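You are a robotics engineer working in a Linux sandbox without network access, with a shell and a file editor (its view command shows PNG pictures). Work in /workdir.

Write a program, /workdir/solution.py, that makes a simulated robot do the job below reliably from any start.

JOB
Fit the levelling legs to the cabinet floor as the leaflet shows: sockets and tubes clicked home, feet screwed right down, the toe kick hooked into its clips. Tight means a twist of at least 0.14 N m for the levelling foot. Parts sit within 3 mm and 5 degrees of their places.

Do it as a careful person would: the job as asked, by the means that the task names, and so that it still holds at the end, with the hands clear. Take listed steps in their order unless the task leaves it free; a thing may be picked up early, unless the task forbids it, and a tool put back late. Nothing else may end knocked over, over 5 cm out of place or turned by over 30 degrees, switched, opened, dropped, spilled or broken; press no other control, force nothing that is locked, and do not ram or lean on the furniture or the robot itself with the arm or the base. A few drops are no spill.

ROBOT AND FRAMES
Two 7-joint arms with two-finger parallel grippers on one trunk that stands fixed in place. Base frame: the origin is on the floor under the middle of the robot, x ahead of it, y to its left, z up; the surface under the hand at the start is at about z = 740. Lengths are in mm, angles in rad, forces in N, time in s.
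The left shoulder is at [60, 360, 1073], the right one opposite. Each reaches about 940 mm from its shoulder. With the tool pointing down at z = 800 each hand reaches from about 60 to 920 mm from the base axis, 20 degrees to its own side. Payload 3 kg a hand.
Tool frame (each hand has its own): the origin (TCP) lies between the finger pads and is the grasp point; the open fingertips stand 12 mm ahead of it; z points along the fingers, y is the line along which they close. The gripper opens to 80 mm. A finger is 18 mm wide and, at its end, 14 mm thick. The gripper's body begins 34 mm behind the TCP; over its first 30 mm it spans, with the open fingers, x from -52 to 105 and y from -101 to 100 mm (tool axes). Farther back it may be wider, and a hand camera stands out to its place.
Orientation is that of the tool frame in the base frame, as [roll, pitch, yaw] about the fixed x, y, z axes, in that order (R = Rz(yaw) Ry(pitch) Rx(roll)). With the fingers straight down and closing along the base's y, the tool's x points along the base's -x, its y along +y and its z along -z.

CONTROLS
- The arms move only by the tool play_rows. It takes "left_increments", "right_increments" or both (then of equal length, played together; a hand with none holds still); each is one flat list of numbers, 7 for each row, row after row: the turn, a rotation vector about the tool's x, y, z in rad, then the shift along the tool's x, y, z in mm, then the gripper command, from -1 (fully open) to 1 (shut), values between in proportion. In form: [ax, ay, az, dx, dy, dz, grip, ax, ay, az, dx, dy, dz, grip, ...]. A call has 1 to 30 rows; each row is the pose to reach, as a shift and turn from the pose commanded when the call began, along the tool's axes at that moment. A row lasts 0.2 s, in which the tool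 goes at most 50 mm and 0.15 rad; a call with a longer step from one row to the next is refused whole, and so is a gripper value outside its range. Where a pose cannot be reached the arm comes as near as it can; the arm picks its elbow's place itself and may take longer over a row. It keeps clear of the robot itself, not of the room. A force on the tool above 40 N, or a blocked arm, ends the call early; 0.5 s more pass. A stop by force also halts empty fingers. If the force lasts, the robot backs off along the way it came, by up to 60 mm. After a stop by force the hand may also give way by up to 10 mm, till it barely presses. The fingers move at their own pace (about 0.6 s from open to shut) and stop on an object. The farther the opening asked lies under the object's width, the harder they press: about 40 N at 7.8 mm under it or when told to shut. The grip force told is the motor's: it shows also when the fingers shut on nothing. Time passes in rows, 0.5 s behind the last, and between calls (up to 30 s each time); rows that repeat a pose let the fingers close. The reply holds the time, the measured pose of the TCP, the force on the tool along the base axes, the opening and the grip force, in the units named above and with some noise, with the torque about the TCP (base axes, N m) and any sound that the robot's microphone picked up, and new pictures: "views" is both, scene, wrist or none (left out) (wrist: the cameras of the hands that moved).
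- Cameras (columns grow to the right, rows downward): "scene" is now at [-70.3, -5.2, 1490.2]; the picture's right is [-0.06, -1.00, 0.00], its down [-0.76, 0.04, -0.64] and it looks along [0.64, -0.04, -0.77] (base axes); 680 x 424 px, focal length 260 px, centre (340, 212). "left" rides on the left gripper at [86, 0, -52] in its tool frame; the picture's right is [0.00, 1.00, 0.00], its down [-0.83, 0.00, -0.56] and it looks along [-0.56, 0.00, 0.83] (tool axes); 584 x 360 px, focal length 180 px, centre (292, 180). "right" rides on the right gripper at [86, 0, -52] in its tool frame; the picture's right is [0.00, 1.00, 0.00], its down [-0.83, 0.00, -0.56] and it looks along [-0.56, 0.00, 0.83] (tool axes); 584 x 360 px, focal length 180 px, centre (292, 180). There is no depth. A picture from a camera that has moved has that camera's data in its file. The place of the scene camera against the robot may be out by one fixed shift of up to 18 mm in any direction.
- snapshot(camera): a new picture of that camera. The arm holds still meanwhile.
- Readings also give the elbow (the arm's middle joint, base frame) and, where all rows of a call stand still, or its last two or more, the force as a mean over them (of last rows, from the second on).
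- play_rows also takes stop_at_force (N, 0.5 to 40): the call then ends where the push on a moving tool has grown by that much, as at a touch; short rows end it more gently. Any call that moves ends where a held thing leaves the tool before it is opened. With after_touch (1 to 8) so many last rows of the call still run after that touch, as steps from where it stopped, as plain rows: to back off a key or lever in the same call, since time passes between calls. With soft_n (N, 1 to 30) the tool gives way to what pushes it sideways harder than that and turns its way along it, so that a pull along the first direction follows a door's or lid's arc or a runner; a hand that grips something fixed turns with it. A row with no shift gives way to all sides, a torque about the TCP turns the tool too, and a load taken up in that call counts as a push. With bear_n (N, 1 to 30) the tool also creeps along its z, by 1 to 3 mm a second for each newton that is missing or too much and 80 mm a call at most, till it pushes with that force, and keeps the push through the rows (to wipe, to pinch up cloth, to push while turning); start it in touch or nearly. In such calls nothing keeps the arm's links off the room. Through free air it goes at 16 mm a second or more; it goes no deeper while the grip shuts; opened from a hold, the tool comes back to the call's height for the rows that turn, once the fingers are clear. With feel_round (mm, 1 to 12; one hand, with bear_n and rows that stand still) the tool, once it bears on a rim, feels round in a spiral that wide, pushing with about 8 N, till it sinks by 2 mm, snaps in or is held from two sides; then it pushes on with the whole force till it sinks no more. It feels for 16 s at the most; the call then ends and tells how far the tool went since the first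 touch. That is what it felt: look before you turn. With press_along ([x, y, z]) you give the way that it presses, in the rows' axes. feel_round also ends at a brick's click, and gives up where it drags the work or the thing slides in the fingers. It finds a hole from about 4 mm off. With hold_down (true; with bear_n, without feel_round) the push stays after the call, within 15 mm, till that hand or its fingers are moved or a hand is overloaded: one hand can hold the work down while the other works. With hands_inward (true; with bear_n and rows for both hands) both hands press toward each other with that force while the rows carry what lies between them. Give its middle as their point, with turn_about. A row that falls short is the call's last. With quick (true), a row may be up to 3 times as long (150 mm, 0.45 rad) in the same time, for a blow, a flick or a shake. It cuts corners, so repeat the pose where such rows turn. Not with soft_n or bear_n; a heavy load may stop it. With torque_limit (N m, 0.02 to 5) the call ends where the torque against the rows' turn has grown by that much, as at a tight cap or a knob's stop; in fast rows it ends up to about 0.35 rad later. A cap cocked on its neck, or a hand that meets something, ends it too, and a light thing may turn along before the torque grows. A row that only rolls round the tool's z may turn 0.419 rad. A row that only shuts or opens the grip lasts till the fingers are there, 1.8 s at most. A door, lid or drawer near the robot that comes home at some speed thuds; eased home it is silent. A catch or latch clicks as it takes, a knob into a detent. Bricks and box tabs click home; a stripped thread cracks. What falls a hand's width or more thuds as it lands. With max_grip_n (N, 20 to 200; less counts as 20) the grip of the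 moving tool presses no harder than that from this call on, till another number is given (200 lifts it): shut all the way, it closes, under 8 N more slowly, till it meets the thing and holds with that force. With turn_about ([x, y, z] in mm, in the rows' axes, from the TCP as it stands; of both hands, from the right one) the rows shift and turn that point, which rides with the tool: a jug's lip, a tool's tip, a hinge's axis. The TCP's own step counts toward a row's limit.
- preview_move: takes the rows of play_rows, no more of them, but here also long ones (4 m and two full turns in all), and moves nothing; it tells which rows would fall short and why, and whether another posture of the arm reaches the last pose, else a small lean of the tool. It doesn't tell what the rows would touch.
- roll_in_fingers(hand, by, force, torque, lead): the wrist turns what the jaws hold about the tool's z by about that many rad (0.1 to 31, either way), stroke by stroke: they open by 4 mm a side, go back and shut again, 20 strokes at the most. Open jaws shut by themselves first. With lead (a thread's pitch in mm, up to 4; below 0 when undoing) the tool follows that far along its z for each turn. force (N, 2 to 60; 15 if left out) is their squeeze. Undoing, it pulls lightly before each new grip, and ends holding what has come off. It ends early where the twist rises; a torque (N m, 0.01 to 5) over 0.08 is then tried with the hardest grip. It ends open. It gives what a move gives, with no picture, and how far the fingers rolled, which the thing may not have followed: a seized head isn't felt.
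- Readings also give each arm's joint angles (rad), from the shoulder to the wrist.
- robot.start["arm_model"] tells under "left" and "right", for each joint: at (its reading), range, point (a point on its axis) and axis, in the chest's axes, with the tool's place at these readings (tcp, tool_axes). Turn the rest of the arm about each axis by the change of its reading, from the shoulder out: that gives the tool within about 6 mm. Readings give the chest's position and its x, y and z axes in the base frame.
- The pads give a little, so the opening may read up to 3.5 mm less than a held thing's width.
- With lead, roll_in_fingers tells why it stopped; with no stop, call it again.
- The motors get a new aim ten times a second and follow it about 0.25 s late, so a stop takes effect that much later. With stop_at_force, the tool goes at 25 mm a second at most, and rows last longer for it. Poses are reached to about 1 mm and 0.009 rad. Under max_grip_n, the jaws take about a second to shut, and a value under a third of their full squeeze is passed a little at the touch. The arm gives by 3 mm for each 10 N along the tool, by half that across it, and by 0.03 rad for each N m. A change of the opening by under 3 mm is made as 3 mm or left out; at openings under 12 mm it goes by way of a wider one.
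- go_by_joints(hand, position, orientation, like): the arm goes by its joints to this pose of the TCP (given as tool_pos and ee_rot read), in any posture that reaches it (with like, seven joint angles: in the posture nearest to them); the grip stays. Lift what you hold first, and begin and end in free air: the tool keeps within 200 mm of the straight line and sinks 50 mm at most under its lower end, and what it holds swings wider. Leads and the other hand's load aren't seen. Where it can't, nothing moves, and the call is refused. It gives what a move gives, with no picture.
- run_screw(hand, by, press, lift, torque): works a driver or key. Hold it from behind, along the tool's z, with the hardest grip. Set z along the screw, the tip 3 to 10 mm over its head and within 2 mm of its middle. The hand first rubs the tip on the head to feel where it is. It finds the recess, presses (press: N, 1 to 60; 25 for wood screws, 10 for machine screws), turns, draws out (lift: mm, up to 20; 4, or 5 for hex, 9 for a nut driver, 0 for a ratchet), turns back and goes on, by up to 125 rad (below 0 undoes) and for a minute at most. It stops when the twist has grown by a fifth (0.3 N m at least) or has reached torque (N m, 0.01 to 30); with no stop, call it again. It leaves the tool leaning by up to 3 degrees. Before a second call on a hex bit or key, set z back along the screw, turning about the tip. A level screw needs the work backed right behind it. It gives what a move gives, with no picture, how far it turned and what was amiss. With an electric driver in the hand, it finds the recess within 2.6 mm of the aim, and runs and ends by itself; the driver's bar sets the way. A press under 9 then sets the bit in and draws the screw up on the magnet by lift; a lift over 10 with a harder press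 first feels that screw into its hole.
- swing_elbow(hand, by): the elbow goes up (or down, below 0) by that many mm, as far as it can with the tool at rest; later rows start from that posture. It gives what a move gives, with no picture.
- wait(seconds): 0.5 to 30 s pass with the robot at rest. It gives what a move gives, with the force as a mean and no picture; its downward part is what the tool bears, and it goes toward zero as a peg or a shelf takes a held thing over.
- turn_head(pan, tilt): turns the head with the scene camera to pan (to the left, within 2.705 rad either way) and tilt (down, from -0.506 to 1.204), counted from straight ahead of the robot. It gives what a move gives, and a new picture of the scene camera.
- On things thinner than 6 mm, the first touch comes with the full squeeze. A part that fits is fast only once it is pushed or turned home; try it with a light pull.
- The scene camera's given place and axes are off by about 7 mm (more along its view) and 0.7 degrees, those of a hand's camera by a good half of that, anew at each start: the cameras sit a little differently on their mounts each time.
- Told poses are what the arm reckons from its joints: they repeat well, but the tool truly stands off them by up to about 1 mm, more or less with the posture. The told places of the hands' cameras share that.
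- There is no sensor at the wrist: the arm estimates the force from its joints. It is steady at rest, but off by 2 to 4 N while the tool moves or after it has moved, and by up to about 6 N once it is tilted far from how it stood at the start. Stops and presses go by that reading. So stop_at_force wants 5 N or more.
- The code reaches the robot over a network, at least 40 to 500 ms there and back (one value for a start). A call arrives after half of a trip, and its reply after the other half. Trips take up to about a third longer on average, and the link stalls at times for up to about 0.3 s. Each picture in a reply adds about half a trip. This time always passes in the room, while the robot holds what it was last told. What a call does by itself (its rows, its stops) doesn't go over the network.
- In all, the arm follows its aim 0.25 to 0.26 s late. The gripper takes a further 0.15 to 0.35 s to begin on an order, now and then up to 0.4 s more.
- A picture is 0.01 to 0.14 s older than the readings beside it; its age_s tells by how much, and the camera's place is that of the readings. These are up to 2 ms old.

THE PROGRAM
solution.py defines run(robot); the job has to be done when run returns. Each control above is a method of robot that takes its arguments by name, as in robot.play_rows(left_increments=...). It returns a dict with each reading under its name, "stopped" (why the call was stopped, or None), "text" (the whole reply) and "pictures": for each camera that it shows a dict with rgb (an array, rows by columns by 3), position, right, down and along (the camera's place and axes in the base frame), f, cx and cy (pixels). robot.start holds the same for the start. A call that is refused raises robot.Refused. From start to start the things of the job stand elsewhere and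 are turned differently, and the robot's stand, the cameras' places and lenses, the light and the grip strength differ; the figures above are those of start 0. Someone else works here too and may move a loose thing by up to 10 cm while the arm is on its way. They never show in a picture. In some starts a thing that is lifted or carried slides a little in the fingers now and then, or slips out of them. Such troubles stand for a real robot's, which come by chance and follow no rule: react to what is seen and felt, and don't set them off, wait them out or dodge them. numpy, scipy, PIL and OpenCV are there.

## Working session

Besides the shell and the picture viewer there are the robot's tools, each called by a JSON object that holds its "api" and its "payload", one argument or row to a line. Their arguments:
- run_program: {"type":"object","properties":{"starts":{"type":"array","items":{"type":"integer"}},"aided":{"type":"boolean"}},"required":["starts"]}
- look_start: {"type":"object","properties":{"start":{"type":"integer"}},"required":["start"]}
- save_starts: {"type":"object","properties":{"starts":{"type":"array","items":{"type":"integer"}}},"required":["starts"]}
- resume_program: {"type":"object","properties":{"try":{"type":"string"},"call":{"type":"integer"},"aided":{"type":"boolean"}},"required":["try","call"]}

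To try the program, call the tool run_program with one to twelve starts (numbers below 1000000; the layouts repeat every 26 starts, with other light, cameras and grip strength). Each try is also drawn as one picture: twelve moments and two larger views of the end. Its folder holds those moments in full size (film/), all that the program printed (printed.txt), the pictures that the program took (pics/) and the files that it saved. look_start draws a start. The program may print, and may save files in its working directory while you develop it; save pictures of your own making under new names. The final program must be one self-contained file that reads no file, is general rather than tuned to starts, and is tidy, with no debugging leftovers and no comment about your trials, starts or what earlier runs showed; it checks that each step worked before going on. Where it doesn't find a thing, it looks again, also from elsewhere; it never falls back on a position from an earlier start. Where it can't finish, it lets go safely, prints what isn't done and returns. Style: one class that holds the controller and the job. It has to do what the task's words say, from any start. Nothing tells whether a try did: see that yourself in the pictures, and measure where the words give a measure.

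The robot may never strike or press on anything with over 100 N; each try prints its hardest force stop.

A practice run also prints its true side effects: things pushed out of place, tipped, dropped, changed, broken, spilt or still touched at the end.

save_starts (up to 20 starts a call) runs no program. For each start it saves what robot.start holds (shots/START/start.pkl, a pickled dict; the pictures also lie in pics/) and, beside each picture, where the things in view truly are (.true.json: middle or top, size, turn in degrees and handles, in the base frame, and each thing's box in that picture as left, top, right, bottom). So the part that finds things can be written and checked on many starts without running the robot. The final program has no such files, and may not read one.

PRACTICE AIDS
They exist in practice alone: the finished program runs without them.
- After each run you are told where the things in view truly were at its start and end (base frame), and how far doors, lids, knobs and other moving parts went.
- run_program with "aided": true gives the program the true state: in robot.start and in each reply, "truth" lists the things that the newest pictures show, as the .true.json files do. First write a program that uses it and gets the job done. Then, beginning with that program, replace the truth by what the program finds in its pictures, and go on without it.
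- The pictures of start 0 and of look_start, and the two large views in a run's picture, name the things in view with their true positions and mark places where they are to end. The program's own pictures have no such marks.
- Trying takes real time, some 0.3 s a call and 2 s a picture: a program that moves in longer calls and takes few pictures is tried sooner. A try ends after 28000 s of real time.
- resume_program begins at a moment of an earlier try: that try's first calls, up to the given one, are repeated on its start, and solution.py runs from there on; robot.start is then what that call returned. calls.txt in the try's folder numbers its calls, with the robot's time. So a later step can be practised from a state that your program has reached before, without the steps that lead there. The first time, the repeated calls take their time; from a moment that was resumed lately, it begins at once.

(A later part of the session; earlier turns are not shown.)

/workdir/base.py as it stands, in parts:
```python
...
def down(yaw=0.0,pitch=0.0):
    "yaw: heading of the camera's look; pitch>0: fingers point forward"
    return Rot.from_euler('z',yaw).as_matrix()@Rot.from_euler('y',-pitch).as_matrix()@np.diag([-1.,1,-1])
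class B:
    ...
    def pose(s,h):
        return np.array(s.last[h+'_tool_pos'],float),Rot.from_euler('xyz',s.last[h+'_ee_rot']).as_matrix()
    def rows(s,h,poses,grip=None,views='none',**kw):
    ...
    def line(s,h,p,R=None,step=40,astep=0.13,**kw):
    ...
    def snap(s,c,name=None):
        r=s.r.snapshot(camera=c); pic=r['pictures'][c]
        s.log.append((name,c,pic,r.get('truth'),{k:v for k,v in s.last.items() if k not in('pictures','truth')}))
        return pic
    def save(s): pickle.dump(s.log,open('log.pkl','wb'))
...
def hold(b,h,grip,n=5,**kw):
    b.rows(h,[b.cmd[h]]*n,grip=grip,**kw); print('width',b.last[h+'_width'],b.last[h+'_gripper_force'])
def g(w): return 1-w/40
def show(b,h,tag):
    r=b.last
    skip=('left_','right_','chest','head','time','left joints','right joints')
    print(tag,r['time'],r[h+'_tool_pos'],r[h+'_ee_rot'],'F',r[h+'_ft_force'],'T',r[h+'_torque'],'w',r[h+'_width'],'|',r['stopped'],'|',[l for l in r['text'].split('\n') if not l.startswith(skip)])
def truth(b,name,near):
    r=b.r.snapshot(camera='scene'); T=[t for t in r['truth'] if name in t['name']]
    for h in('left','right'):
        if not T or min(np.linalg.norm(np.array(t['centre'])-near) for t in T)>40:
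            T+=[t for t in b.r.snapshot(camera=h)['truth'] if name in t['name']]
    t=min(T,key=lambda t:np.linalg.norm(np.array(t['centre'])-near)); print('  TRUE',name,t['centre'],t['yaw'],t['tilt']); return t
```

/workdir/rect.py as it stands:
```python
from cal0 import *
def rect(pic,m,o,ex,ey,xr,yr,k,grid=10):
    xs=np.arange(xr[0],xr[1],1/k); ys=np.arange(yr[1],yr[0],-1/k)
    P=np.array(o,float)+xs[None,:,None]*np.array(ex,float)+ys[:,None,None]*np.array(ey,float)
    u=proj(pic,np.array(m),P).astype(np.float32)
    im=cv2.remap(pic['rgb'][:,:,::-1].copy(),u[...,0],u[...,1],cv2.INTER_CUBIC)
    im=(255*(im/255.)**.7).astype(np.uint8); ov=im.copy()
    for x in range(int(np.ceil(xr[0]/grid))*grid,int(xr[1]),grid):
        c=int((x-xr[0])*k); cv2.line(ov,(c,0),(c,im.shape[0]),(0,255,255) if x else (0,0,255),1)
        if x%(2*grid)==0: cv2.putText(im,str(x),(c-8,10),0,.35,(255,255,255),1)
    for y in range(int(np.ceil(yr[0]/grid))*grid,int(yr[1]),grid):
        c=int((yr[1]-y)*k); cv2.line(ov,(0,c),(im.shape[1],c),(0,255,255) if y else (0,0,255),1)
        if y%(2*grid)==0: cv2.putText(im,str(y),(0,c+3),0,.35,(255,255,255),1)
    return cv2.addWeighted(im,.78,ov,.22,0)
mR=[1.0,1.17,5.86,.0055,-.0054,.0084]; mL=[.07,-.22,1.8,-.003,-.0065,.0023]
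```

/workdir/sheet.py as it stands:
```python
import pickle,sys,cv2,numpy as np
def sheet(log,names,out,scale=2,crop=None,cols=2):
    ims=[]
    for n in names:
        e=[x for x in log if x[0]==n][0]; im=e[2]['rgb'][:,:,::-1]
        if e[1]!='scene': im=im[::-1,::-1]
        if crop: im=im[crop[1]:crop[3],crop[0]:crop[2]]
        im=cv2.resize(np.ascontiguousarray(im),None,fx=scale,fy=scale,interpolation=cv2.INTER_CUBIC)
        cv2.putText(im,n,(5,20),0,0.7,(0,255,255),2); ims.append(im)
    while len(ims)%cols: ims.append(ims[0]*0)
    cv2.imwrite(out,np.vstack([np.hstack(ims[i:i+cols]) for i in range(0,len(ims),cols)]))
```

{"api": "run_program", "payload": {
  "starts": [6],
  "aided": true
}}

```text
start 6: the program ran to its end; ended at 144 s after 83 calls; force stops 0; side effects: wl foot is still touched; picture: runs/006_start6/film.png
truly, at the start (base frame, mm): toe kick clip middle [565.0, -366.0, 749.0], turned -82.0 degrees; toe kick clip middle [484.0, -433.0, 749.0], turned -104.0 degrees; toe kick board middle [615.0, -530.0, 791.0], turned 0.0 degrees; leg socket middle [705.0, 289.0, 761.0], turned 8.0 degrees; leg tube middle [456.0, 126.0, 755.0], turned -71.0 degrees; levelling foot middle [802.0, -161.0, 760.0], turned -122.0 degrees; leg socket middle [641.0, 146.0, 766.0], turned -90.0 degrees; leg tube middle [556.0, 235.0, 755.0], turned 122.0 degrees; levelling foot middle [428.0, -348.0, 760.0], turned -56.0 degrees; leg socket middle [802.0, 255.0, 760.0], turned 38.0 degrees; leg tube middle [571.0, 140.0, 776.0], turned -76.0 degrees; levelling foot middle [860.0, -446.0, 760.0], turned -144.0 degrees; leg socket middle [792.0, 152.0, 760.0], turned 32.0 degrees; leg tube middle [614.0, 347.0, 755.0], turned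 9.0 degrees; levelling foot middle [644.0, -631.0, 760.0], turned -40.0 degrees; cabinet floor panel middle [610.0, -110.0, 749.0], turned -90.0 degrees
truly, at the end (base frame, mm): toe kick clip middle [560.0, -9.0, 795.0], turned -100.0 degrees; toe kick clip middle [484.0, -433.0, 749.0], turned -104.0 degrees; toe kick board middle [615.0, -530.0, 791.0], turned 0.0 degrees; leg socket middle [705.0, 289.0, 761.0], turned 8.0 degrees; leg tube middle [456.0, 126.0, 755.0], turned -71.0 degrees; levelling foot middle [802.0, -161.0, 760.0], turned -122.0 degrees; leg socket middle [571.0, -10.0, 766.0], turned -90.0 degrees; leg tube middle [556.0, 235.0, 755.0], turned 122.0 degrees; levelling foot middle [571.0, -10.0, 842.0], turned -57.0 degrees; leg socket middle [802.0, 255.0, 760.0], turned 38.0 degrees; leg tube middle [571.0, -10.0, 800.0], turned -76.0 degrees; levelling foot middle [860.0, -446.0, 760.0], turned -144.0 degrees; leg socket middle [792.0, 152.0, 760.0], turned 32.0 degrees; leg tube middle [614.0, 347.0, 755.0], turned 9.0 degrees; levelling foot middle [644.0, -631.0, 760.0], turned -40.0 degrees; cabinet floor panel middle [611.0, -110.0, 749.0], turned -90.0 degrees
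.8, 14.2] T [0.03, 0.22, 0.26] w 28.8 | None | []
bear20 65.1 [569.8, -10.9, 823.2] [3.14, 0.003, 3.138] F [-8.1, 4.3, 18.9] T [-0.02, 0.02, 0.29] w 28.8 | None | ['heard: snap']
bear25 67.5 [569.9, -11.0, 823.1] [3.14, 0.003, 3.138] F [-10.6, 8.1, 25.5] T [0.01, 0.05, 0.26] w 28.8 | None | []
bear30 70.0 [570.0, -11.0, 823.1] [-3.142, 0.005, 3.138] F [-12.5, 7.8, 30.9] T [0.02, 0.05, 0.27] w 28.8 | None | []
  TRUE tube [571.0, -10.0, 800.0] -76.0 0
short 14.100354605470057 time: 74.2
left_tool_pos: [570.0, -10.9, 823.0]
left_ee_rot: [3.141, 0.007, 3.138]
left_ft_force: [-1.3, 1.0, 0.7]
left_torque: [-0.19, -0.26, 0.23]
left_width: 28.8
left_gripper_force: 37.7
left_joint angles: [0.508, 0.602, 0.126, 1.902, -0.124, 0.639, 0.705]
left_elbow: [270.0, 230.9, 1287.1]
righ
pull 74.2 [570.0, -10.9, 823.0] [3.141, 0.007, 3.138] F [-1.3, 1.0, 0.7] T [-0.19, -0.26, 0.23] w 28.8 | None | []
  TRUE tube [571.0, -10.0, 800.0] -76.0 0
width 64.8 0.1
width 38.6 38.2
stopped stopped in row 14 (right hand): the force on the tool changed by as much as was asked; the commanded pose now lies on the row's line, as far along as the tool got
touch 102.7 [569.8, -9.8, 804.8] [3.139, 0.002, -3.136] F [0.0, 0.2, -0.5] T [0.03, -0.02, 0.09] w 38.2 | stopped in row 14 (right hand): the force on the tool changed by as much as was asked; the commanded pose now lies on the row's line, as far along as the tool got | ["stopped in row 14 (right hand): the force on the tool changed by as much as was asked; the commanded pose now lies on the row's line, as far along as the tool got"]
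  TRUE clip [561.0, -9.0, 795.0] -100.0 0
width 60.0 0.1
  TRUE clip [560.0, -9.0, 795.0] -100.0 0
width 47.3 37.7
stopped stopped in row 5 (right hand): the force on the tool changed by as much as was asked; the commanded pose now lies on the row's line, as far along as the tool got
touch 140.0 [570.4, -9.2, 870.6] [-3.137, -0.004, 3.133] F [0.2, 0.7, 1.6] T [-0.04, 0.07, -0.18] w 47.3 | stopped in row 5 (right hand): the force on the tool changed by as much as was asked; the commanded pose now lies on the row's line, as far along as the tool got | ["stopped in row 5 (right hand): the force on the tool changed by as much as was asked; the commanded pose now lies on the row's line, as far along as the tool got"]
  TRUE foot [572.0, -10.0, 852.0] -57.0 0
bear 142.9 [570.1, -9.7, 860.2] [-3.14, -0.005, 3.135] F [-4.1, 0.7, 1.4] T [0.08, -0.08, -0.04] w 47.3 | None | []
  TRUE foot [571.0, -10.0, 842.0] -57.0 0
```

```bash
cd /workdir; python3 -c "
from sheet import *
log=pickle.load(open('runs/006_start6/log.pkl','rb'))
sheet(log,['tubetop','tubehover','pocket','cliphover','clipon','footside','foothover','clipheld'],'tmp/a.png',2.2,(192,30,392,250),4)
"; grep -v '^left_\|^right_\|^righ' runs/006_start6/printed.txt | cut -c1-150 | head -22; tail -3 runs/006_start6/calls.txt
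```

```text
width 28.8 37.7
stopped stopped in row 5 (left hand): the force on the tool changed by as much as was asked; the commanded pose now lies on the row's line, as far alo
set 18.5 [520.0, -110.1, 818.5] [-3.14, 0.0, -3.141] F [-0.8, 1.1, -1.3] T [-0.25, -0.15, 0.24] w 28.8 | stopped in row 5 (left hand): the force on th
width 59.8 0.1
  TRUE tube [521.0, -110.0, 794.0] -76.0 0
width 41.5 38.1
sock 39.7 [570.6, -10.7, 779.2] [-3.138, 0.009, 3.142] F [-11.1, 5.5, 28.3] T [0.04, 0.08, 0.27] w 41.5 | None | ['heard: snap']
  TRUE socket [570.0, -10.0, 766.0] -90.0 0
width 64.6 0.1
opened 43.3 [570.8, -10.6, 779.1] [-3.138, 0.009, 3.14] F [-0.8, -0.3, -0.9] T [-0.05, -0.13, 0.28] w 64.6 | None | []
short 13.87299535068047 time: 44.8
width 28.8 38.1
stopped stopped in row 4 (left hand): the force on the tool changed by as much as was asked; the commanded pose now lies on the row's line, as far alo
touch 57.2 [570.4, -10.4, 842.0] [3.14, 0.0, 3.14] F [-1.7, 0.5, -1.2] T [0.03, -0.22, 0.02] w 28.8 | stopped in row 4 (left hand): the force on the t
  TRUE tube [571.0, -10.0, 819.0] -76.0 0
bear10 60.1 [570.2, -11.0, 824.2] [3.14, -0.002, 3.14] F [-4.5, 1.7, 10.4] T [-0.01, 0.17, 0.25] w 28.8 | None | []
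bear15 62.6 [570.4, -11.1, 824.1] [3.14, -0.002, 3.14] F [-6.0, 2.8, 14.2] T [0.03, 0.22, 0.26] w 28.8 | None | []
bear20 65.1 [569.8, -10.9, 823.2] [3.14, 0.003, 3.138] F [-8.1, 4.3, 18.9] T [-0.02, 0.02, 0.29] w 28.8 | None | ['heard: snap']
bear25 67.5 [569.9, -11.0, 823.1] [3.14, 0.003, 3.138] F [-10.6, 8.1, 25.5] T [0.01, 0.05, 0.26] w 28.8 | None | []
bear30 70.0 [570.0, -11.0, 823.1] [-3.142, 0.005, 3.138] F [-12.5, 7.8, 30.9] T [0.02, 0.05, 0.27] w 28.8 | None | []
  TRUE tube [571.0, -10.0, 800.0] -76.0 0
short 14.100354605470057 time: 74.2
81 140.3 s snapshot
82 142.9 s play_rows
83 143.3 s snapshot
```

View /workdir/tmp/a.png

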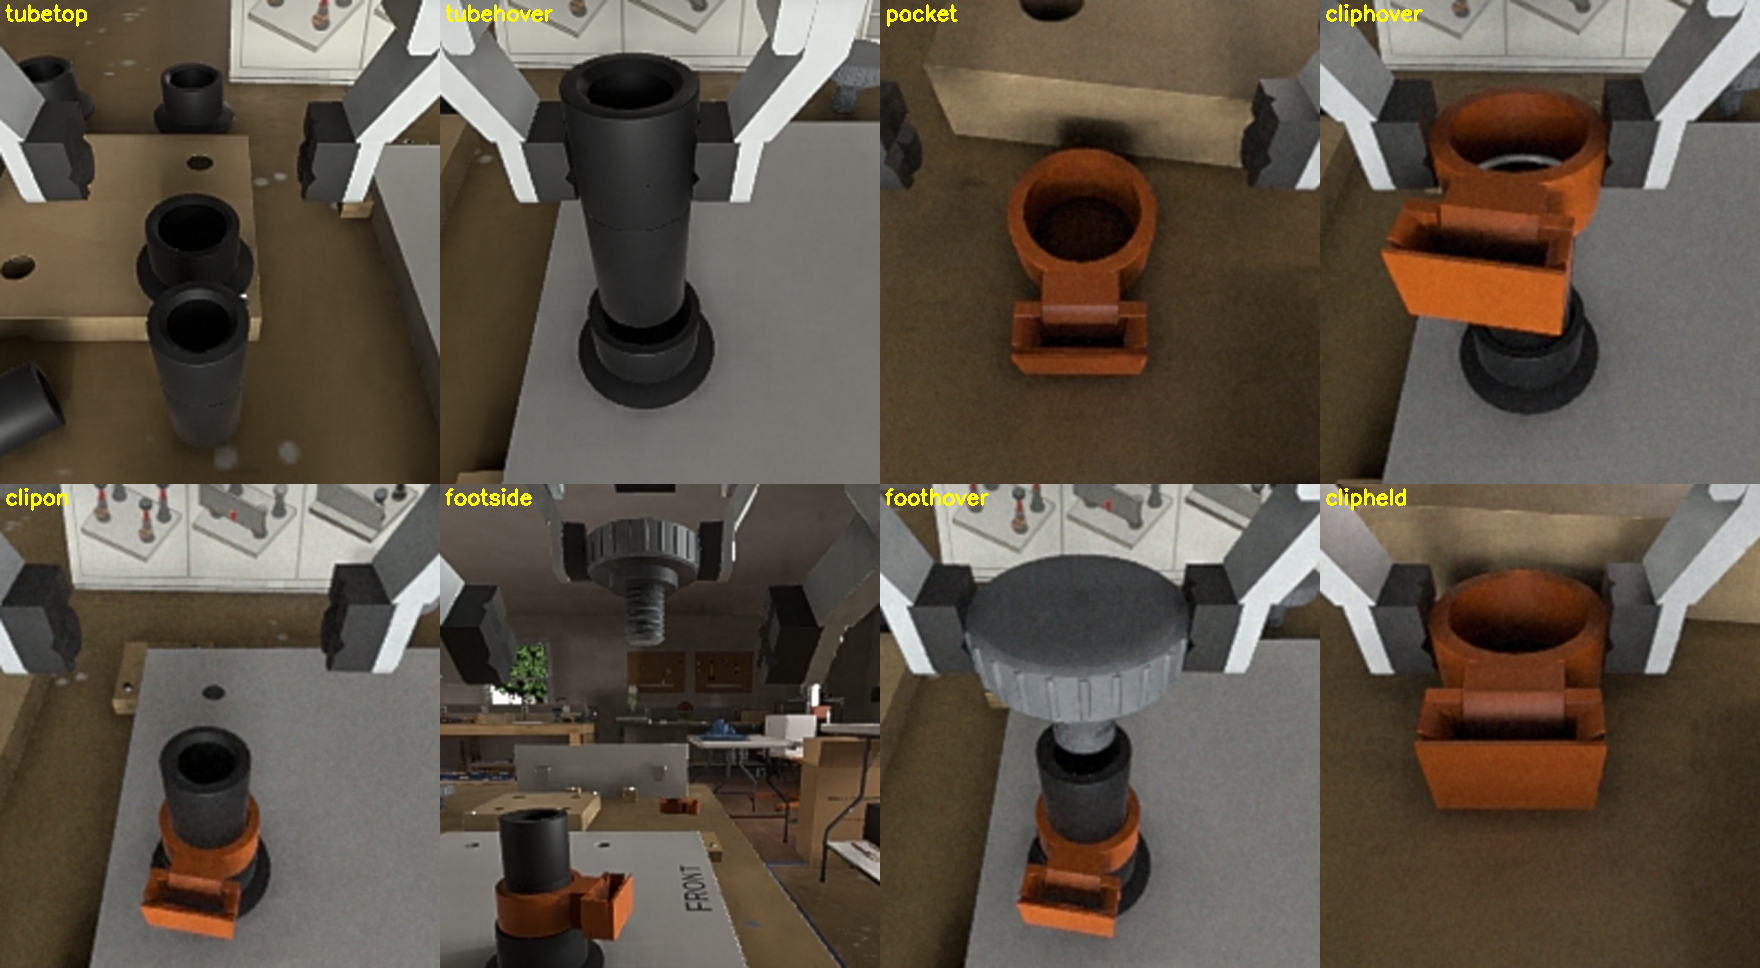

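```bash
cd /workdir; cat > e5.py <<'E'
def sync(b,h):
    b.last=b.r.wait(seconds=0.5); b.cmd[h]=b.pose(h)
def up(b,h,d):
    b.line(h,b.cmd[h][0]+[0,0,d],b.cmd[h][1]); sync(b,h)
def run(robot):
    b=B(robot); L='left'; R='right'; H=np.array([570.5,-10,0]); b.grip[R]=1
    b.rows(R,[b.cmd[R]]*12,bear_n=6); show(b,R,'bear'); truth(b,'foot',H+[0,0,850])
    b.line(R,b.cmd[R][0]+[0,0,10],step=2,stop_at_force=15); show(b,R,'pull'); truth(b,'foot',H+[0,0,850])
    b.rows(R,[b.cmd[R]]*12,bear_n=6); show(b,R,'bear'); truth(b,'foot',H+[0,0,850])
    hold(b,R,g(60));truth(b,'foot',H+[0,0,850]);sync(b,R)
    for k in range(4):
        b.last=robot.roll_in_fingers(hand=R,by=6.28,lead=2.0,torque=0.2); show(b,R,'roll'); truth(b,'foot',H+[0,0,850]); print(b.last['right_joint angles'],[k for k in b.last if not k.startswith(('left','right'))])
    b.snap(R,'screwed'); sync(b,R); b.grip[R]=-1
    up(b,R,80); b.snap(R,'screwed2')
    b.line(R,[500,-300,950],down(0,0))
    b.line(R,[505,-440,880],down(-1.57,0.0));sync(b,R); b.snap(R,'kick0')
    b.line(R,[505,-500,880],down(-1.57,0.0));sync(b,R); b.snap(R,'kick1')
    b.line(R,[520,-500,880],down(-1.57,0.5));sync(b,R); b.snap(R,'kick2')
    b.line(R,[560,-480,900],down(0,0.0));sync(b,R); b.snap(R,'kick3')
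    b.line(R,[615,-535,900],down(0,0.0));sync(b,R); b.snap(R,'kick4')
    b.line(R,[615,-535,830],down(0,0.0),grip=g(40),stop_at_force=8,step=5); hold(b,R,1); b.snap(R,'kick5'); truth(b,'board',[615,-530,791])
    b.line(R,[615,-535,950]);truth(b,'board',[615,-530,900])
    b.line(R,[500,-110,980],down(-1.57,0)); sync(b,R); b.snap(R,'kick6'); truth(b,'board',[500,-110,940])
    b.line(L,[500,170,960],down(-1.57,0.6)); sync(b,L); b.snap(L,'kick7')
    b.line(L,[530,120,960],down(-1.57,0.6)); sync(b,L); b.snap(L,'kick8')
    b.save()
E
cat base.py e5.py > solution.py
```

```text
(no output)
```

{"api": "resume_program", "payload": {
  "try": "006_start6",
  "call": 83,
  "aided": true
}}

```text
start 6: the program ran to its end; ended at 332 s after 54 calls; force stops 0; side effects: wl kick is still touched; picture: runs/007_start6/film.png
truly, at the start (base frame, mm): toe kick clip middle [565.0, -366.0, 749.0], turned -82.0 degrees; toe kick clip middle [484.0, -433.0, 749.0], turned -104.0 degrees; toe kick board middle [615.0, -530.0, 791.0], turned 0.0 degrees; leg socket middle [705.0, 289.0, 761.0], turned 8.0 degrees; leg tube middle [456.0, 126.0, 755.0], turned -71.0 degrees; levelling foot middle [802.0, -161.0, 760.0], turned -122.0 degrees; leg socket middle [641.0, 146.0, 766.0], turned -90.0 degrees; leg tube middle [556.0, 235.0, 755.0], turned 122.0 degrees; levelling foot middle [428.0, -348.0, 760.0], turned -56.0 degrees; leg socket middle [802.0, 255.0, 760.0], turned 38.0 degrees; leg tube middle [571.0, 140.0, 776.0], turned -76.0 degrees; levelling foot middle [860.0, -446.0, 760.0], turned -144.0 degrees; leg socket middle [792.0, 152.0, 760.0], turned 32.0 degrees; leg tube middle [614.0, 347.0, 755.0], turned 9.0 degrees; levelling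 foot middle [644.0, -631.0, 760.0], turned -40.0 degrees; cabinet floor panel middle [610.0, -110.0, 749.0], turned -90.0 degrees
truly, at the end (base frame, mm): toe kick clip middle [560.0, -9.0, 795.0], turned -100.0 degrees; toe kick clip middle [484.0, -433.0, 749.0], turned -104.0 degrees; toe kick board middle [506.0, -110.0, 942.0], turned -90.0 degrees; leg socket middle [705.0, 289.0, 761.0], turned 8.0 degrees; leg tube middle [456.0, 126.0, 755.0], turned -71.0 degrees; levelling foot middle [802.0, -161.0, 760.0], turned -122.0 degrees; leg socket middle [571.0, -11.0, 766.0], turned -90.0 degrees; leg tube middle [556.0, 235.0, 755.0], turned 122.0 degrees; levelling foot middle [571.0, -11.0, 834.0], turned -54.0 degrees; leg tube middle [571.0, -11.0, 800.0], turned -76.0 degrees; levelling foot middle [860.0, -446.0, 760.0], turned -144.0 degrees; leg socket middle [792.0, 152.0, 760.0], turned 32.0 degrees; leg tube middle [614.0, 347.0, 755.0], turned 9.0 degrees; levelling foot middle [644.0, -631.0, 760.0], turned -40.0 degrees; cabinet floor panel middle [611.0, -111.0, 749.0], turned -90.0 degrees
bear 146.7 [570.2, -9.8, 860.1] [-3.14, -0.005, 3.133] F [-5.6, -0.2, 5.6] T [0.01, -0.03, -0.05] w 47.3 | None | []
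  TRUE foot [571.0, -10.0, 842.0] -57.0 0
pull 149.1 [571.2, -9.7, 867.7] [-3.138, -0.004, 3.133] F [-1.1, 0.7, -1.6] T [-0.09, -0.08, -0.05] w 47.3 | None | []
  TRUE foot [572.0, -10.0, 849.0] -57.0 0
bear 152.8 [570.3, -9.5, 860.1] [-3.138, -0.002, 3.133] F [-3.6, -2.1, 4.9] T [0.0, 0.04, -0.05] w 47.3 | None | []
  TRUE foot [572.0, -10.0, 842.0] -57.0 0
width 60.2 0.0
  TRUE foot [571.0, -10.0, 842.0] -57.0 0
roll 189.6 [570.4, -9.8, 857.6] [3.14, -0.003, -3.138] F [0.0, 1.2, -1.3] T [-0.05, -0.11, 0.01] w 71.5 | None | ['fingers rolled: 6.283', 'strokes: 4']
  TRUE foot [571.0, -10.0, 839.0] -56.0 0
[0.696, 0.506, -0.099, 1.953, 0.082, 0.689, 0.543] ['stopped', 'text', 'time', 'chest position', 'chest axes', 'head pan, tilt', 'fingers rolled', 'strokes', 'truth', 'pictures']
roll 221.8 [570.8, -10.0, 855.3] [3.136, -0.002, 3.142] F [-1.2, 0.7, 0.4] T [-0.07, -0.17, -0.03] w 71.5 | None | ['fingers rolled: 6.283', 'strokes: 4']
  TRUE foot [571.0, -11.0, 837.0] -56.0 0
[0.682, 0.51, -0.086, 1.955, 0.075, 0.679, 0.55] ['stopped', 'text', 'time', 'chest position', 'chest axes', 'head pan, tilt', 'fingers rolled', 'strokes', 'truth', 'pictures']
roll 263.2 [570.2, -10.5, 852.5] [3.134, 0.002, -2.058] F [-0.8, 0.7, -0.6] T [-0.22, -0.21, -0.09] w 72.2 | the twist at the wrist rose to the torque asked for | ['fingers rolled: 5.637', 'strokes: 5', 'stopped: the twist at the wrist rose to the torque asked for']
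  TRUE foot [571.0, -11.0, 834.0] -54.0 0
[0.504, 0.513, 0.099, 1.955, -0.066, 0.677, -0.443] ['stopped', 'text', 'time', 'chest position', 'chest axes', 'head pan, tilt', 'fingers rolled', 'strokes', 'truth', 'pictures']
roll 277.6 [570.2, -10.4, 852.6] [3.136, 0.002, -2.119] F [-1.2, 1.9, -1.0] T [-0.14, -0.12, 0.01] w 73.2 | the twist at the wrist rose to the torque asked for | ['fingers rolled: 0.035', 'strokes: 2', 'stopped: the twist at the wrist rose to the torque asked for']
  TRUE foot [571.0, -11.0, 834.0] -54.0 0
[0.511, 0.513, 0.091, 1.957, -0.061, 0.674, -0.384] ['stopped', 'text', 'time', 'chest position', 'chest axes', 'head pan, tilt', 'fingers rolled', 'strokes', 'truth', 'pictures']
width 12.0 37.8
  TRUE board [615.0, -530.0, 791.0] 0.0 0
  TRUE board [615.0, -530.0, 911.0] 0.0 0
  TRUE board [507.0, -110.0, 941.0] -90.0 0
```

```bash
cd /workdir; python3 -c "
from sheet import *
log=pickle.load(open('runs/007_start6/log.pkl','rb'))
sheet(log,['screwed2','kick1','kick3','kick4','kick6','kick8'],'tmp/a.png',1.45,(12,0,572,330),2)
"
```

```text
(no output)
```

View /workdir/tmp/a.png

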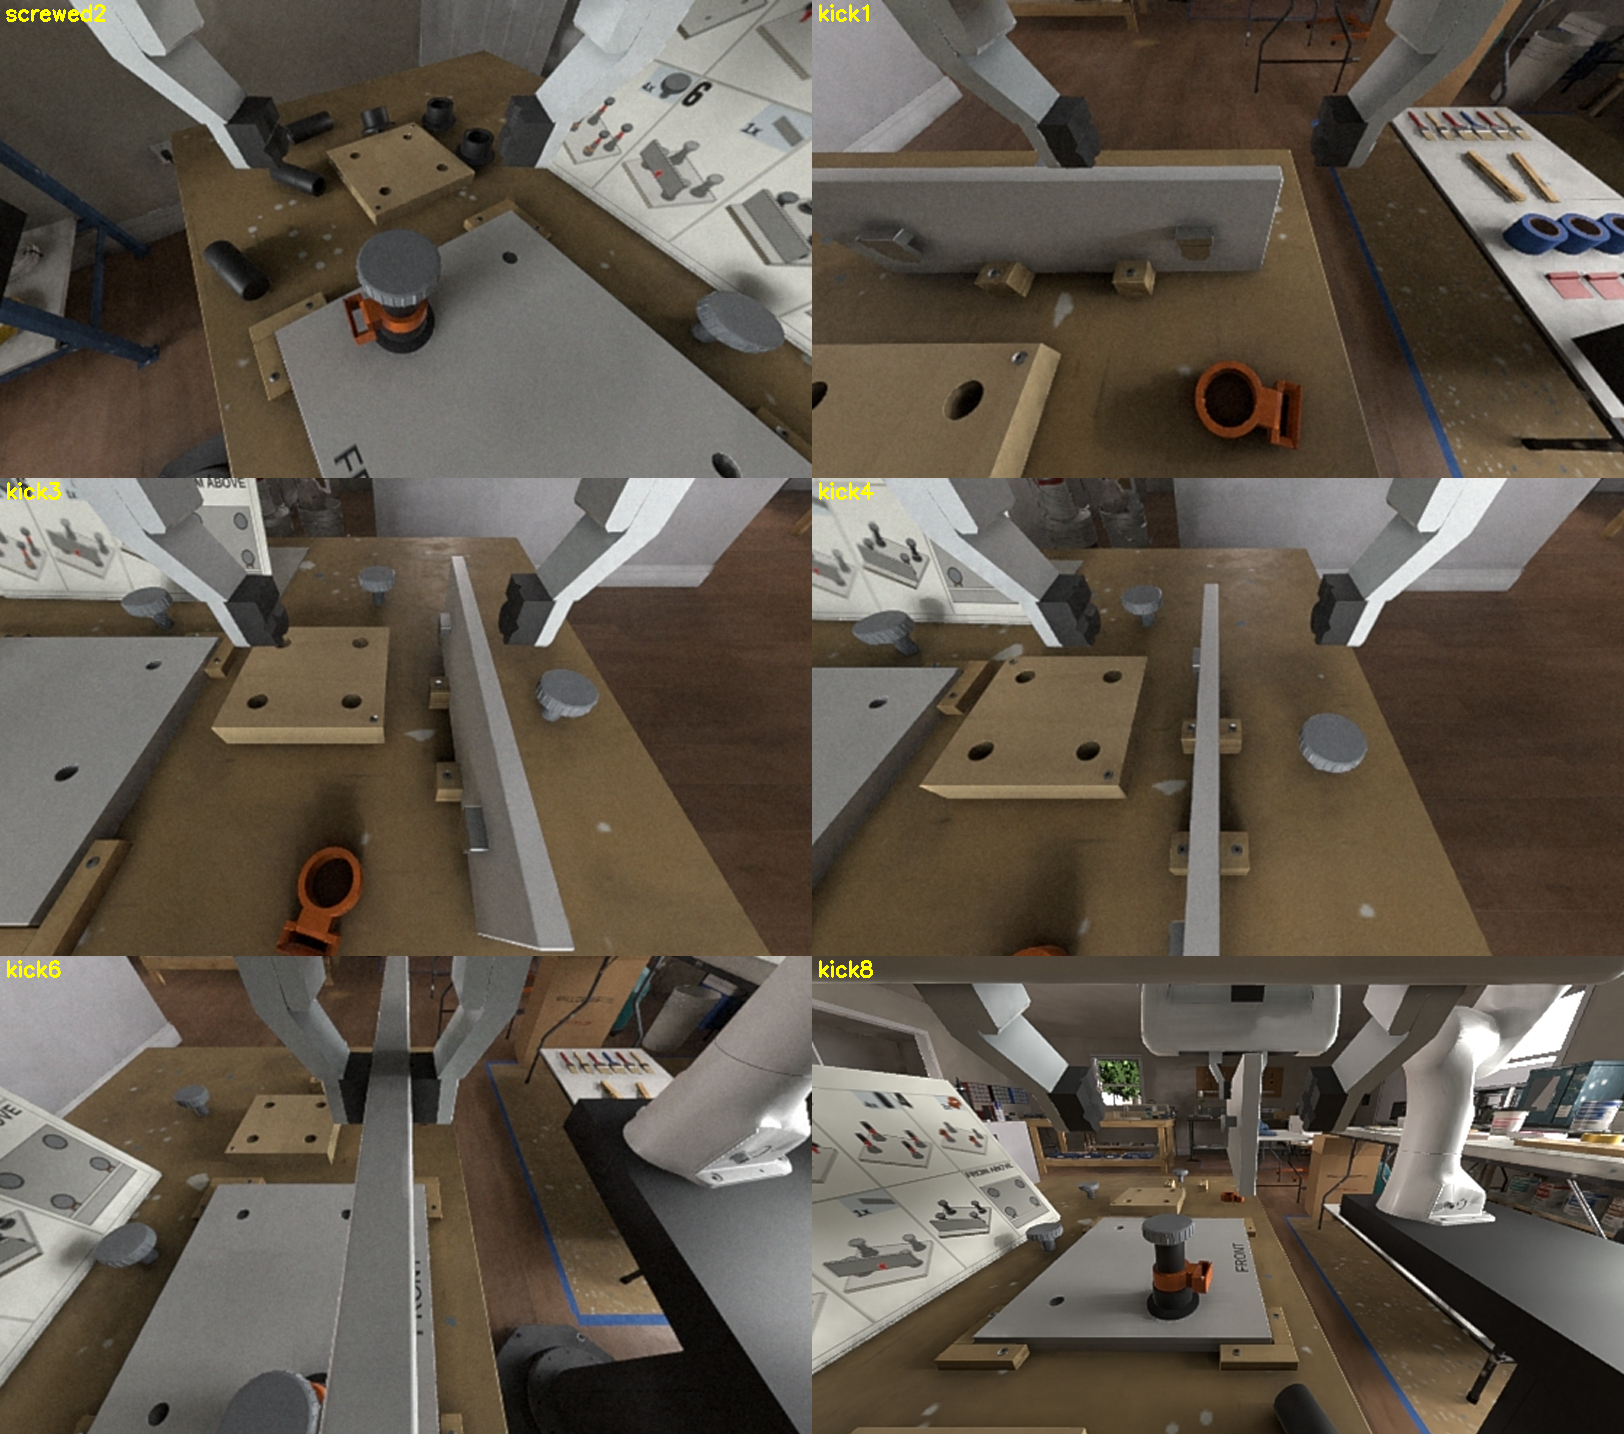

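```bash
cd /workdir; python3 -c "
from rect import *
log=pickle.load(open('runs/003_start0/log.pkl','rb')); L={e[0]:e[2] for e in log}
a=rect(L['kick1'],mR,[615,-419,745],[-1,0,0],[0,0,1],(70,130),(10,80),7,5)
hd=np.radians(-18); d=np.array([np.cos(hd),np.sin(hd),0]); c=np.array([547,-347,758.])-10*d
b=rect(L['clip1'],mR,c,[d[1],-d[0],0],d,(-25,25),(-25,45),7,5)
hd=np.radians(-121); d=np.array([np.cos(hd),np.sin(hd),0]); c=np.array([487,-234,758.])-10*d
c=rect(L['clip0'],mR,c,[d[1],-d[0],0],d,(-25,25),(-25,45),7,5)
log=pickle.load(open('runs/006_start6/log.pkl','rb')); L={e[0]:e[2] for e in log}
e=rect(L['footside'],[0]*6,[520,-30,940],[1,0,0],[0,0,1],(-35,35),(-45,25),7,5)
cv2.imwrite('tmp/a.png',np.hstack([a,b,c,e]))
import pickle
st=pickle.load(open('shots/0/start.pkl','rb'))['pictures']
a=rect(st['right'],mR,[610,-10,760],[0,-1,0],[1,0,0],(-420,520),(-220,300),1.7,20)
cv2.imwrite('tmp/b.png',a)
"
```

```text
(no output)
```

View /workdir/tmp/a.png

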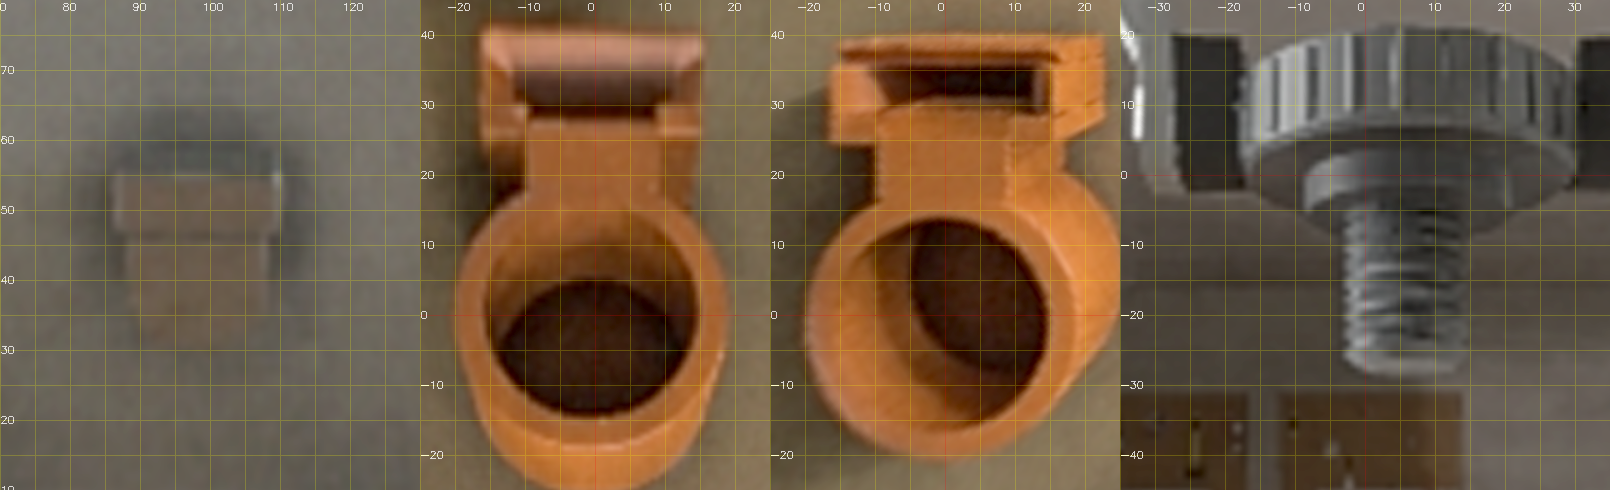

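View /workdir/tmp/b.png

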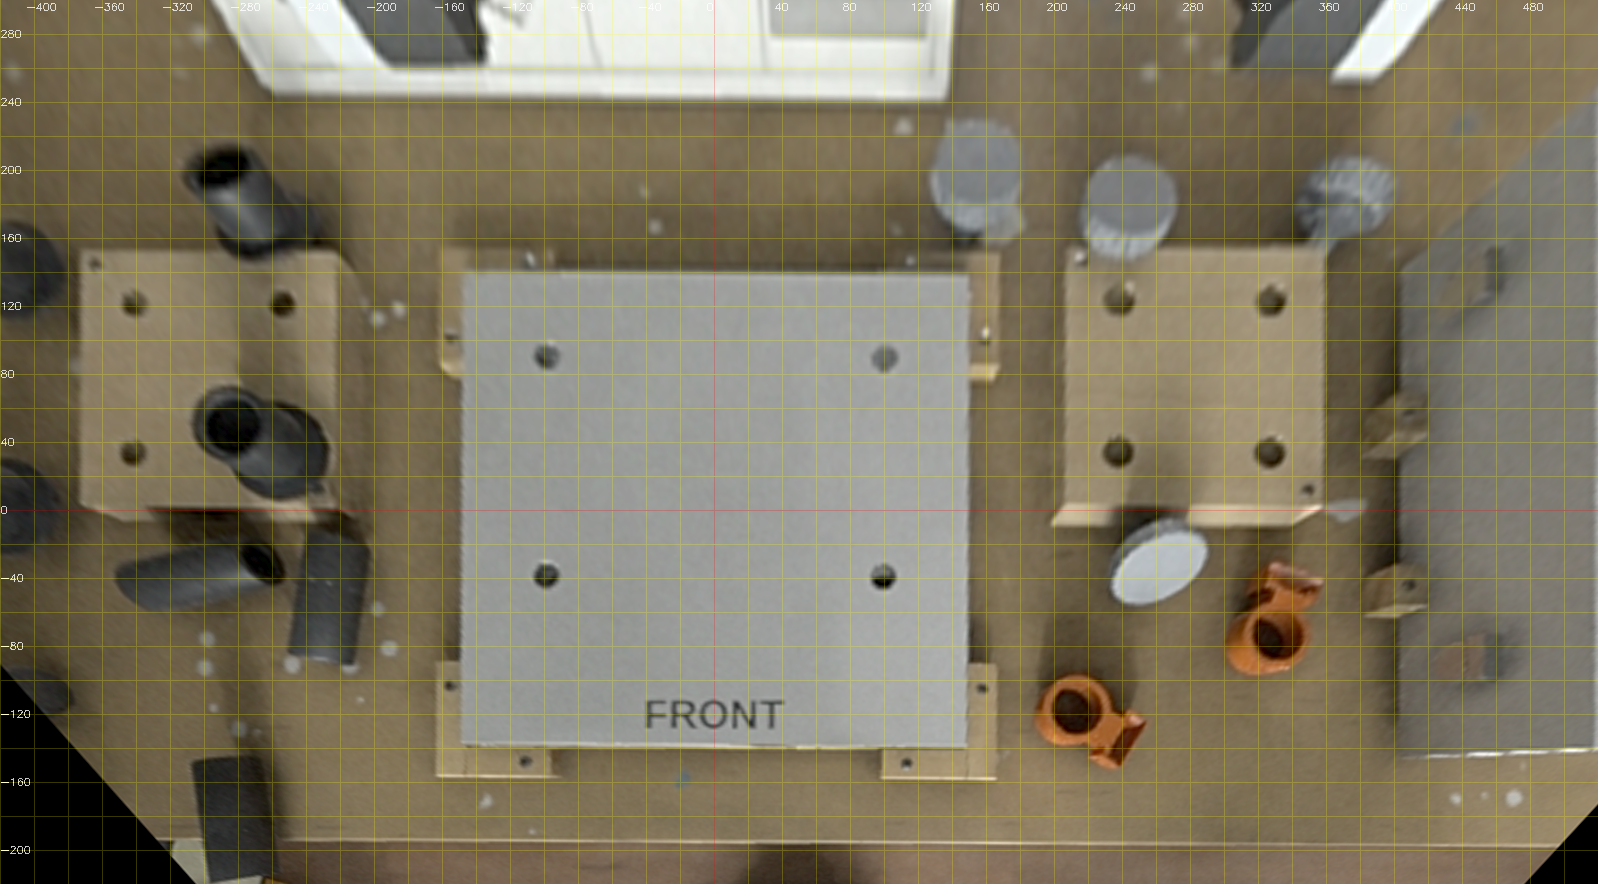

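```bash
cd /workdir; cat > kin.py <<'E'
import numpy as np
from scipy.spatial.transform import Rotation as Rot
def skew(a): return np.array([[0,-a[2],a[1]],[a[2],0,-a[0]],[-a[1],a[0],0.]])
def fk(m,q):
    q=np.atleast_2d(q); n=len(q); R=np.tile(np.eye(3),(n,1,1)); t=np.tile([0,0,1073.],(n,1)); pts=[];axs=[]
    for i in range(7):
        a=np.array(m['axis'][i]);a=a/np.linalg.norm(a); p=np.array(m['point'][i]); K=skew(a); d=(q[:,i]-m['at'][i])[:,None,None]
        pts.append(R@p+t); axs.append(R@a)
        R=R@(np.eye(3)+np.sin(d)*K+(1-np.cos(d))*(K@K)); t=pts[-1]-R@p
    return R@np.array(m['tcp'])+t, R@np.array(m['tool_axes']).T, np.stack(pts,1), np.stack(axs,1)
E
cat > e6.py <<'E'
def run(robot):
    import time
    b=B(robot); L='left'; R='right'; M=robot.start['arm_model']
    def J(h): return np.array(b.last[h+'_joint angles'])
    def err(h):
        p,Rm=b.pose(h); f=fk(M[h],J(h)); return np.round(f[0][0]-p,1),round(Rot.from_matrix(Rm.T@f[1][0]).magnitude(),4)
    b.line(R,[450,-450,1000],down(0,0)); print(b.pose(R)[0],err(R))
    for i in range(3):
        b.last=robot.wait(seconds=0.5); print(b.pose(R)[0],b.last['right_ee_rot'])
    s=robot.snapshot(camera='right'); print(list(s))
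    r=robot.preview_move(right_increments=[0,0,0,-200,0,100,-1, 0,0,0,-600,0,100,-1, 0,0,2.5,-100,0,100,-1]); print({k:v for k,v in r.items() if k!='pictures'})
    r=robot.preview_move(right_increments=[0,0,0,-200,0,100,-1, 0,0.5,0,-200,0,100,-1]); print({k:v for k,v in r.items() if k!='pictures'})
    for like in ([0.9,0.4,-0.6,2.1,0.3,0.7,0.3],[-0.6,0.4,0.9,2.1,-0.3,0.7,0.3],None):
        kw={'like':like} if like else {}
        t=b.last['time']
        b.last=robot.go_by_joints(hand=L,position=[560,200,900],orientation=[3.14159,0,3.14159],**kw); b.cmd[L]=(np.array([560,200,900.]),down(0,0)); print(b.last['time']-t,J(L),b.pose(L)[0],err(L))
        b.line(L,[560,200,850],step=10); print('  ',J(L),b.pose(L)[0])
        b.line(L,[560,200,900],step=10); print('  ',J(L),b.pose(L)[0])
    for yaw,pitch in ((-1.57,1.0),(-0.6,1.0),(0,1.0),(0,-0.7),(1.57,0.8),(0,0)):
        b.line(L,[520,100,930],down(yaw,pitch)); print(yaw,pitch,J(L),b.last['left_elbow'],err(L))
    b.line(L,[520,100,930],down(1.57,0));b.line(L,[520,100,930],down(3,0));print(J(L)); b.line(L,[520,100,930],down(3,-0.7)); print(J(L),err(L))
    try:
        b.last=robot.go_by_joints(hand=L,position=[520,0,930],orientation=[float(x) for x in Rot.from_matrix(down(-1.57,1.0)).as_euler('xyz')]); print(J(L),b.last['time'])
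    except robot.Refused as e: print('refused',e)
E
cat base.py kin.py e6.py > solution.py
```

```text
(no output)
```

{"api": "run_program", "payload": {
  "starts": [0]
}}

```text
start 0: the program ran to its end; ended at 55 s after 26 calls; force stops 0; side effects: none; picture: runs/008_start0/film.png
truly, at the start (base frame, mm): toe kick clip middle [487.0, -234.0, 749.0], turned -31.0 degrees; toe kick clip middle [547.0, -347.0, 749.0], turned 72.0 degrees; toe kick board middle [615.0, -430.0, 791.0], turned 0.0 degrees; leg socket middle [610.0, 414.0, 760.0], turned -52.0 degrees; leg tube middle [571.0, 297.0, 755.0], turned 104.0 degrees; levelling foot middle [588.0, -268.0, 757.0], turned -154.0 degrees; leg socket middle [641.0, 246.0, 766.0], turned -90.0 degrees; leg tube middle [424.0, 276.0, 755.0], turned 9.0 degrees; levelling foot middle [792.0, -161.0, 760.0], turned -77.0 degrees; leg socket middle [752.0, 411.0, 760.0], turned 44.0 degrees; leg tube middle [555.0, 221.0, 755.0], turned 172.0 degrees; levelling foot middle [770.0, -245.0, 762.0], turned -123.0 degrees; leg socket middle [780.0, 258.0, 761.0], turned -2.0 degrees; leg tube middle [487.0, 426.0, 755.0], turned -64.0 degrees; levelling foot middle [780.0, -373.0, 757.0], turned 103.0 degrees; cabinet floor panel middle [610.0, -10.0, 749.0], turned -90.0 degrees
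truly, at the end (base frame, mm): toe kick clip middle [487.0, -234.0, 749.0], turned -31.0 degrees; toe kick clip middle [547.0, -347.0, 749.0], turned 72.0 degrees; toe kick board middle [615.0, -430.0, 791.0], turned 0.0 degrees; leg socket middle [610.0, 414.0, 760.0], turned -52.0 degrees; leg tube middle [571.0, 297.0, 755.0], turned 104.0 degrees; levelling foot middle [588.0, -268.0, 757.0], turned -154.0 degrees; leg socket middle [641.0, 246.0, 766.0], turned -90.0 degrees; leg tube middle [424.0, 276.0, 755.0], turned 9.0 degrees; levelling foot middle [792.0, -161.0, 760.0], turned -77.0 degrees; leg socket middle [752.0, 411.0, 760.0], turned 44.0 degrees; leg tube middle [555.0, 221.0, 755.0], turned 172.0 degrees; levelling foot middle [770.0, -245.0, 762.0], turned -123.0 degrees; leg socket middle [780.0, 258.0, 761.0], turned -2.0 degrees; leg tube middle [487.0, 426.0, 755.0], turned -64.0 degrees; levelling foot middle [780.0, -373.0, 757.0], turned 103.0 degrees; cabinet floor panel middle [610.0, -10.0, 749.0], turned -90.0 degrees
[ 450.  -450.7  999.1] (array([-0.3, -0.2, -0.1]), 0.0021)
[ 450.1 -450.   999. ] [3.141, 0.0, 3.141]
[ 450.1 -450.   999. ] [3.141, 0.0, 3.141]
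[ 450.1 -450.   999. ] [3.141, 0.0, 3.141]
['stopped', 'text', 'taken', 'pictures']
{'stopped': None, 'text': 'right hand would fall short: row 2, 3 (row 2: the arm is stretched; short by 189.0 mm and 0.0 rad; another posture of the arm reaches the last pose)', 'right hand would fall short': 'row 2, 3 (row 2: the arm is stretched; short by 189.0 mm and 0.0 rad; another posture of the arm reaches the last pose)'}
{'stopped': None, 'text': 'every row is in reach', 'every row is in reach': ''}
2.6999999999999993 [ 0.808  0.223 -0.494  2.307  0.18   0.644  0.185] [560.6 200.5 899.5] (array([-0.2,  0.3,  0.6]), 0.0015)
   [ 0.761  0.34  -0.429  2.309  0.279  0.536  0.115] [559.6 199.9 850.1]
   [ 0.794  0.22  -0.478  2.311  0.171  0.641  0.192] [559.6 200.1 899.9]
2.8000000000000007 [-0.386  0.26   0.689  2.299 -0.276  0.661  0.51 ] [560.5 199.7 899.7] (array([-0.1, -0.3, -0.2]), 0.0009)
   [-0.314  0.38   0.597  2.295 -0.407  0.567  0.599] [560.2 199.7 849.8]
   [-0.374  0.253  0.675  2.3   -0.264  0.66   0.501] [560.4 200.2 900.3]
0.8999999999999986 [-0.372  0.253  0.674  2.302 -0.265  0.66   0.501] [560. 200. 900.] (array([-0.2,  0.3, -0. ]), 0.0009)
   [-0.3    0.377  0.583  2.295 -0.396  0.565  0.593] [560.3 199.8 849.3]
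   [-0.36   0.248  0.661  2.304 -0.257  0.658  0.496] [559.5 200.4 900.2]
-1.57 1.0 [-1.141  1.148  1.342  2.489 -0.353  0.276 -1.276] [255.9, 596.0, 1185.0] (array([-0.6, -0.4, -0.5]), 0.0029)
-0.6 1.0 [-1.203  1.443  1.407  2.56  -2.588  0.787  1.25 ] [249.0, 625.0, 1100.1] (array([ 0.8,  0.7, -0. ]), 0.0023)
0 1.0 [-0.969  1.391  1.51   2.63  -2.531  1.538  1.773] [305.0, 570.0, 1124.8] (array([0.5, 0.7, 0.2]), 0.0009)
0 -0.7 [-0.609  1.452  1.562  1.662 -0.824  1.885  1.147] [364.9, 472.2, 1110.1] (array([-0.4, -0.1,  0.4]), 0.0021)
1.57 0.8 [ 1.702  0.824 -1.141  1.922  0.075  1.288  2.066] [100.9, 97.0, 1262.1] (array([-0.3, -0.7, -0.2]), 0.001)
0 0 [ 1.381  0.223 -0.867  2.279  0.257  0.731  0.33 ] [145.0, 252.0, 1368.7] (array([ 0.2, -0.6,  0.3]), 0.0024)
[ 1.866  1.522 -1.696  2.168  1.463  1.648  2.068]
[ 2.093  1.367 -1.562  2.545  2.162  1.204  1.745] (array([-0.1,  0.7,  0.3]), 0.0021)
[ 2.248 -1.421 -1.838  2.286 -1.107  0.318 -0.604] 54.9
```

```bash
cd /workdir; cat runs/008_start0/printed.txt | cut -c1-900
```

```text
[ 450.  -450.7  999.1] (array([-0.3, -0.2, -0.1]), 0.0021)
[ 450.1 -450.   999. ] [3.141, 0.0, 3.141]
[ 450.1 -450.   999. ] [3.141, 0.0, 3.141]
[ 450.1 -450.   999. ] [3.141, 0.0, 3.141]
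['stopped', 'text', 'taken', 'pictures']
{'stopped': None, 'text': 'right hand would fall short: row 2, 3 (row 2: the arm is stretched; short by 189.0 mm and 0.0 rad; another posture of the arm reaches the last pose)', 'right hand would fall short': 'row 2, 3 (row 2: the arm is stretched; short by 189.0 mm and 0.0 rad; another posture of the arm reaches the last pose)'}
{'stopped': None, 'text': 'every row is in reach', 'every row is in reach': ''}
2.6999999999999993 [ 0.808  0.223 -0.494  2.307  0.18   0.644  0.185] [560.6 200.5 899.5] (array([-0.2,  0.3,  0.6]), 0.0015)
   [ 0.761  0.34  -0.429  2.309  0.279  0.536  0.115] [559.6 199.9 850.1]
   [ 0.794  0.22  -0.478  2.311  0.171  0.641  0.192] [559.6 200.1 899.9]
2.8000000000000007 [-0.386  0.26   0.689  2.299 -0.276  0.661  0.51 ] [560.5 199.7 899.7] (array([-0.1, -0.3, -0.2]), 0.0009)
   [-0.314  0.38   0.597  2.295 -0.407  0.567  0.599] [560.2 199.7 849.8]
   [-0.374  0.253  0.675  2.3   -0.264  0.66   0.501] [560.4 200.2 900.3]
0.8999999999999986 [-0.372  0.253  0.674  2.302 -0.265  0.66   0.501] [560. 200. 900.] (array([-0.2,  0.3, -0. ]), 0.0009)
   [-0.3    0.377  0.583  2.295 -0.396  0.565  0.593] [560.3 199.8 849.3]
   [-0.36   0.248  0.661  2.304 -0.257  0.658  0.496] [559.5 200.4 900.2]
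-1.57 1.0 [-1.141  1.148  1.342  2.489 -0.353  0.276 -1.276] [255.9, 596.0, 1185.0] (array([-0.6, -0.4, -0.5]), 0.0029)
-0.6 1.0 [-1.203  1.443  1.407  2.56  -2.588  0.787  1.25 ] [249.0, 625.0, 1100.1] (array([ 0.8,  0.7, -0. ]), 0.0023)
0 1.0 [-0.969  1.391  1.51   2.63  -2.531  1.538  1.773] [305.0, 570.0, 1124.8] (array([0.5, 0.7, 0.2]), 0.0009)
0 -0.7 [-0.609  1.452  1.562  1.662 -0.824  1.885  1.147] [364.9, 472.2, 1110.1] (array([-0.4, -0.1,  0.4]), 0.0021)
1.57 0.8 [ 1.702  0.824 -1.141  1.922  0.075  1.288  2.066] [100.9, 97.0, 1262.1] (array([-0.3, -0.7, -0.2]), 0.001)
0 0 [ 1.381  0.223 -0.867  2.279  0.257  0.731  0.33 ] [145.0, 252.0, 1368.7] (array([ 0.2, -0.6,  0.3]), 0.0024)
[ 1.866  1.522 -1.696  2.168  1.463  1.648  2.068]
[ 2.093  1.367 -1.562  2.545  2.162  1.204  1.745] (array([-0.1,  0.7,  0.3]), 0.0021)
[ 2.248 -1.421 -1.838  2.286 -1.107  0.318 -0.604] 54.9
```

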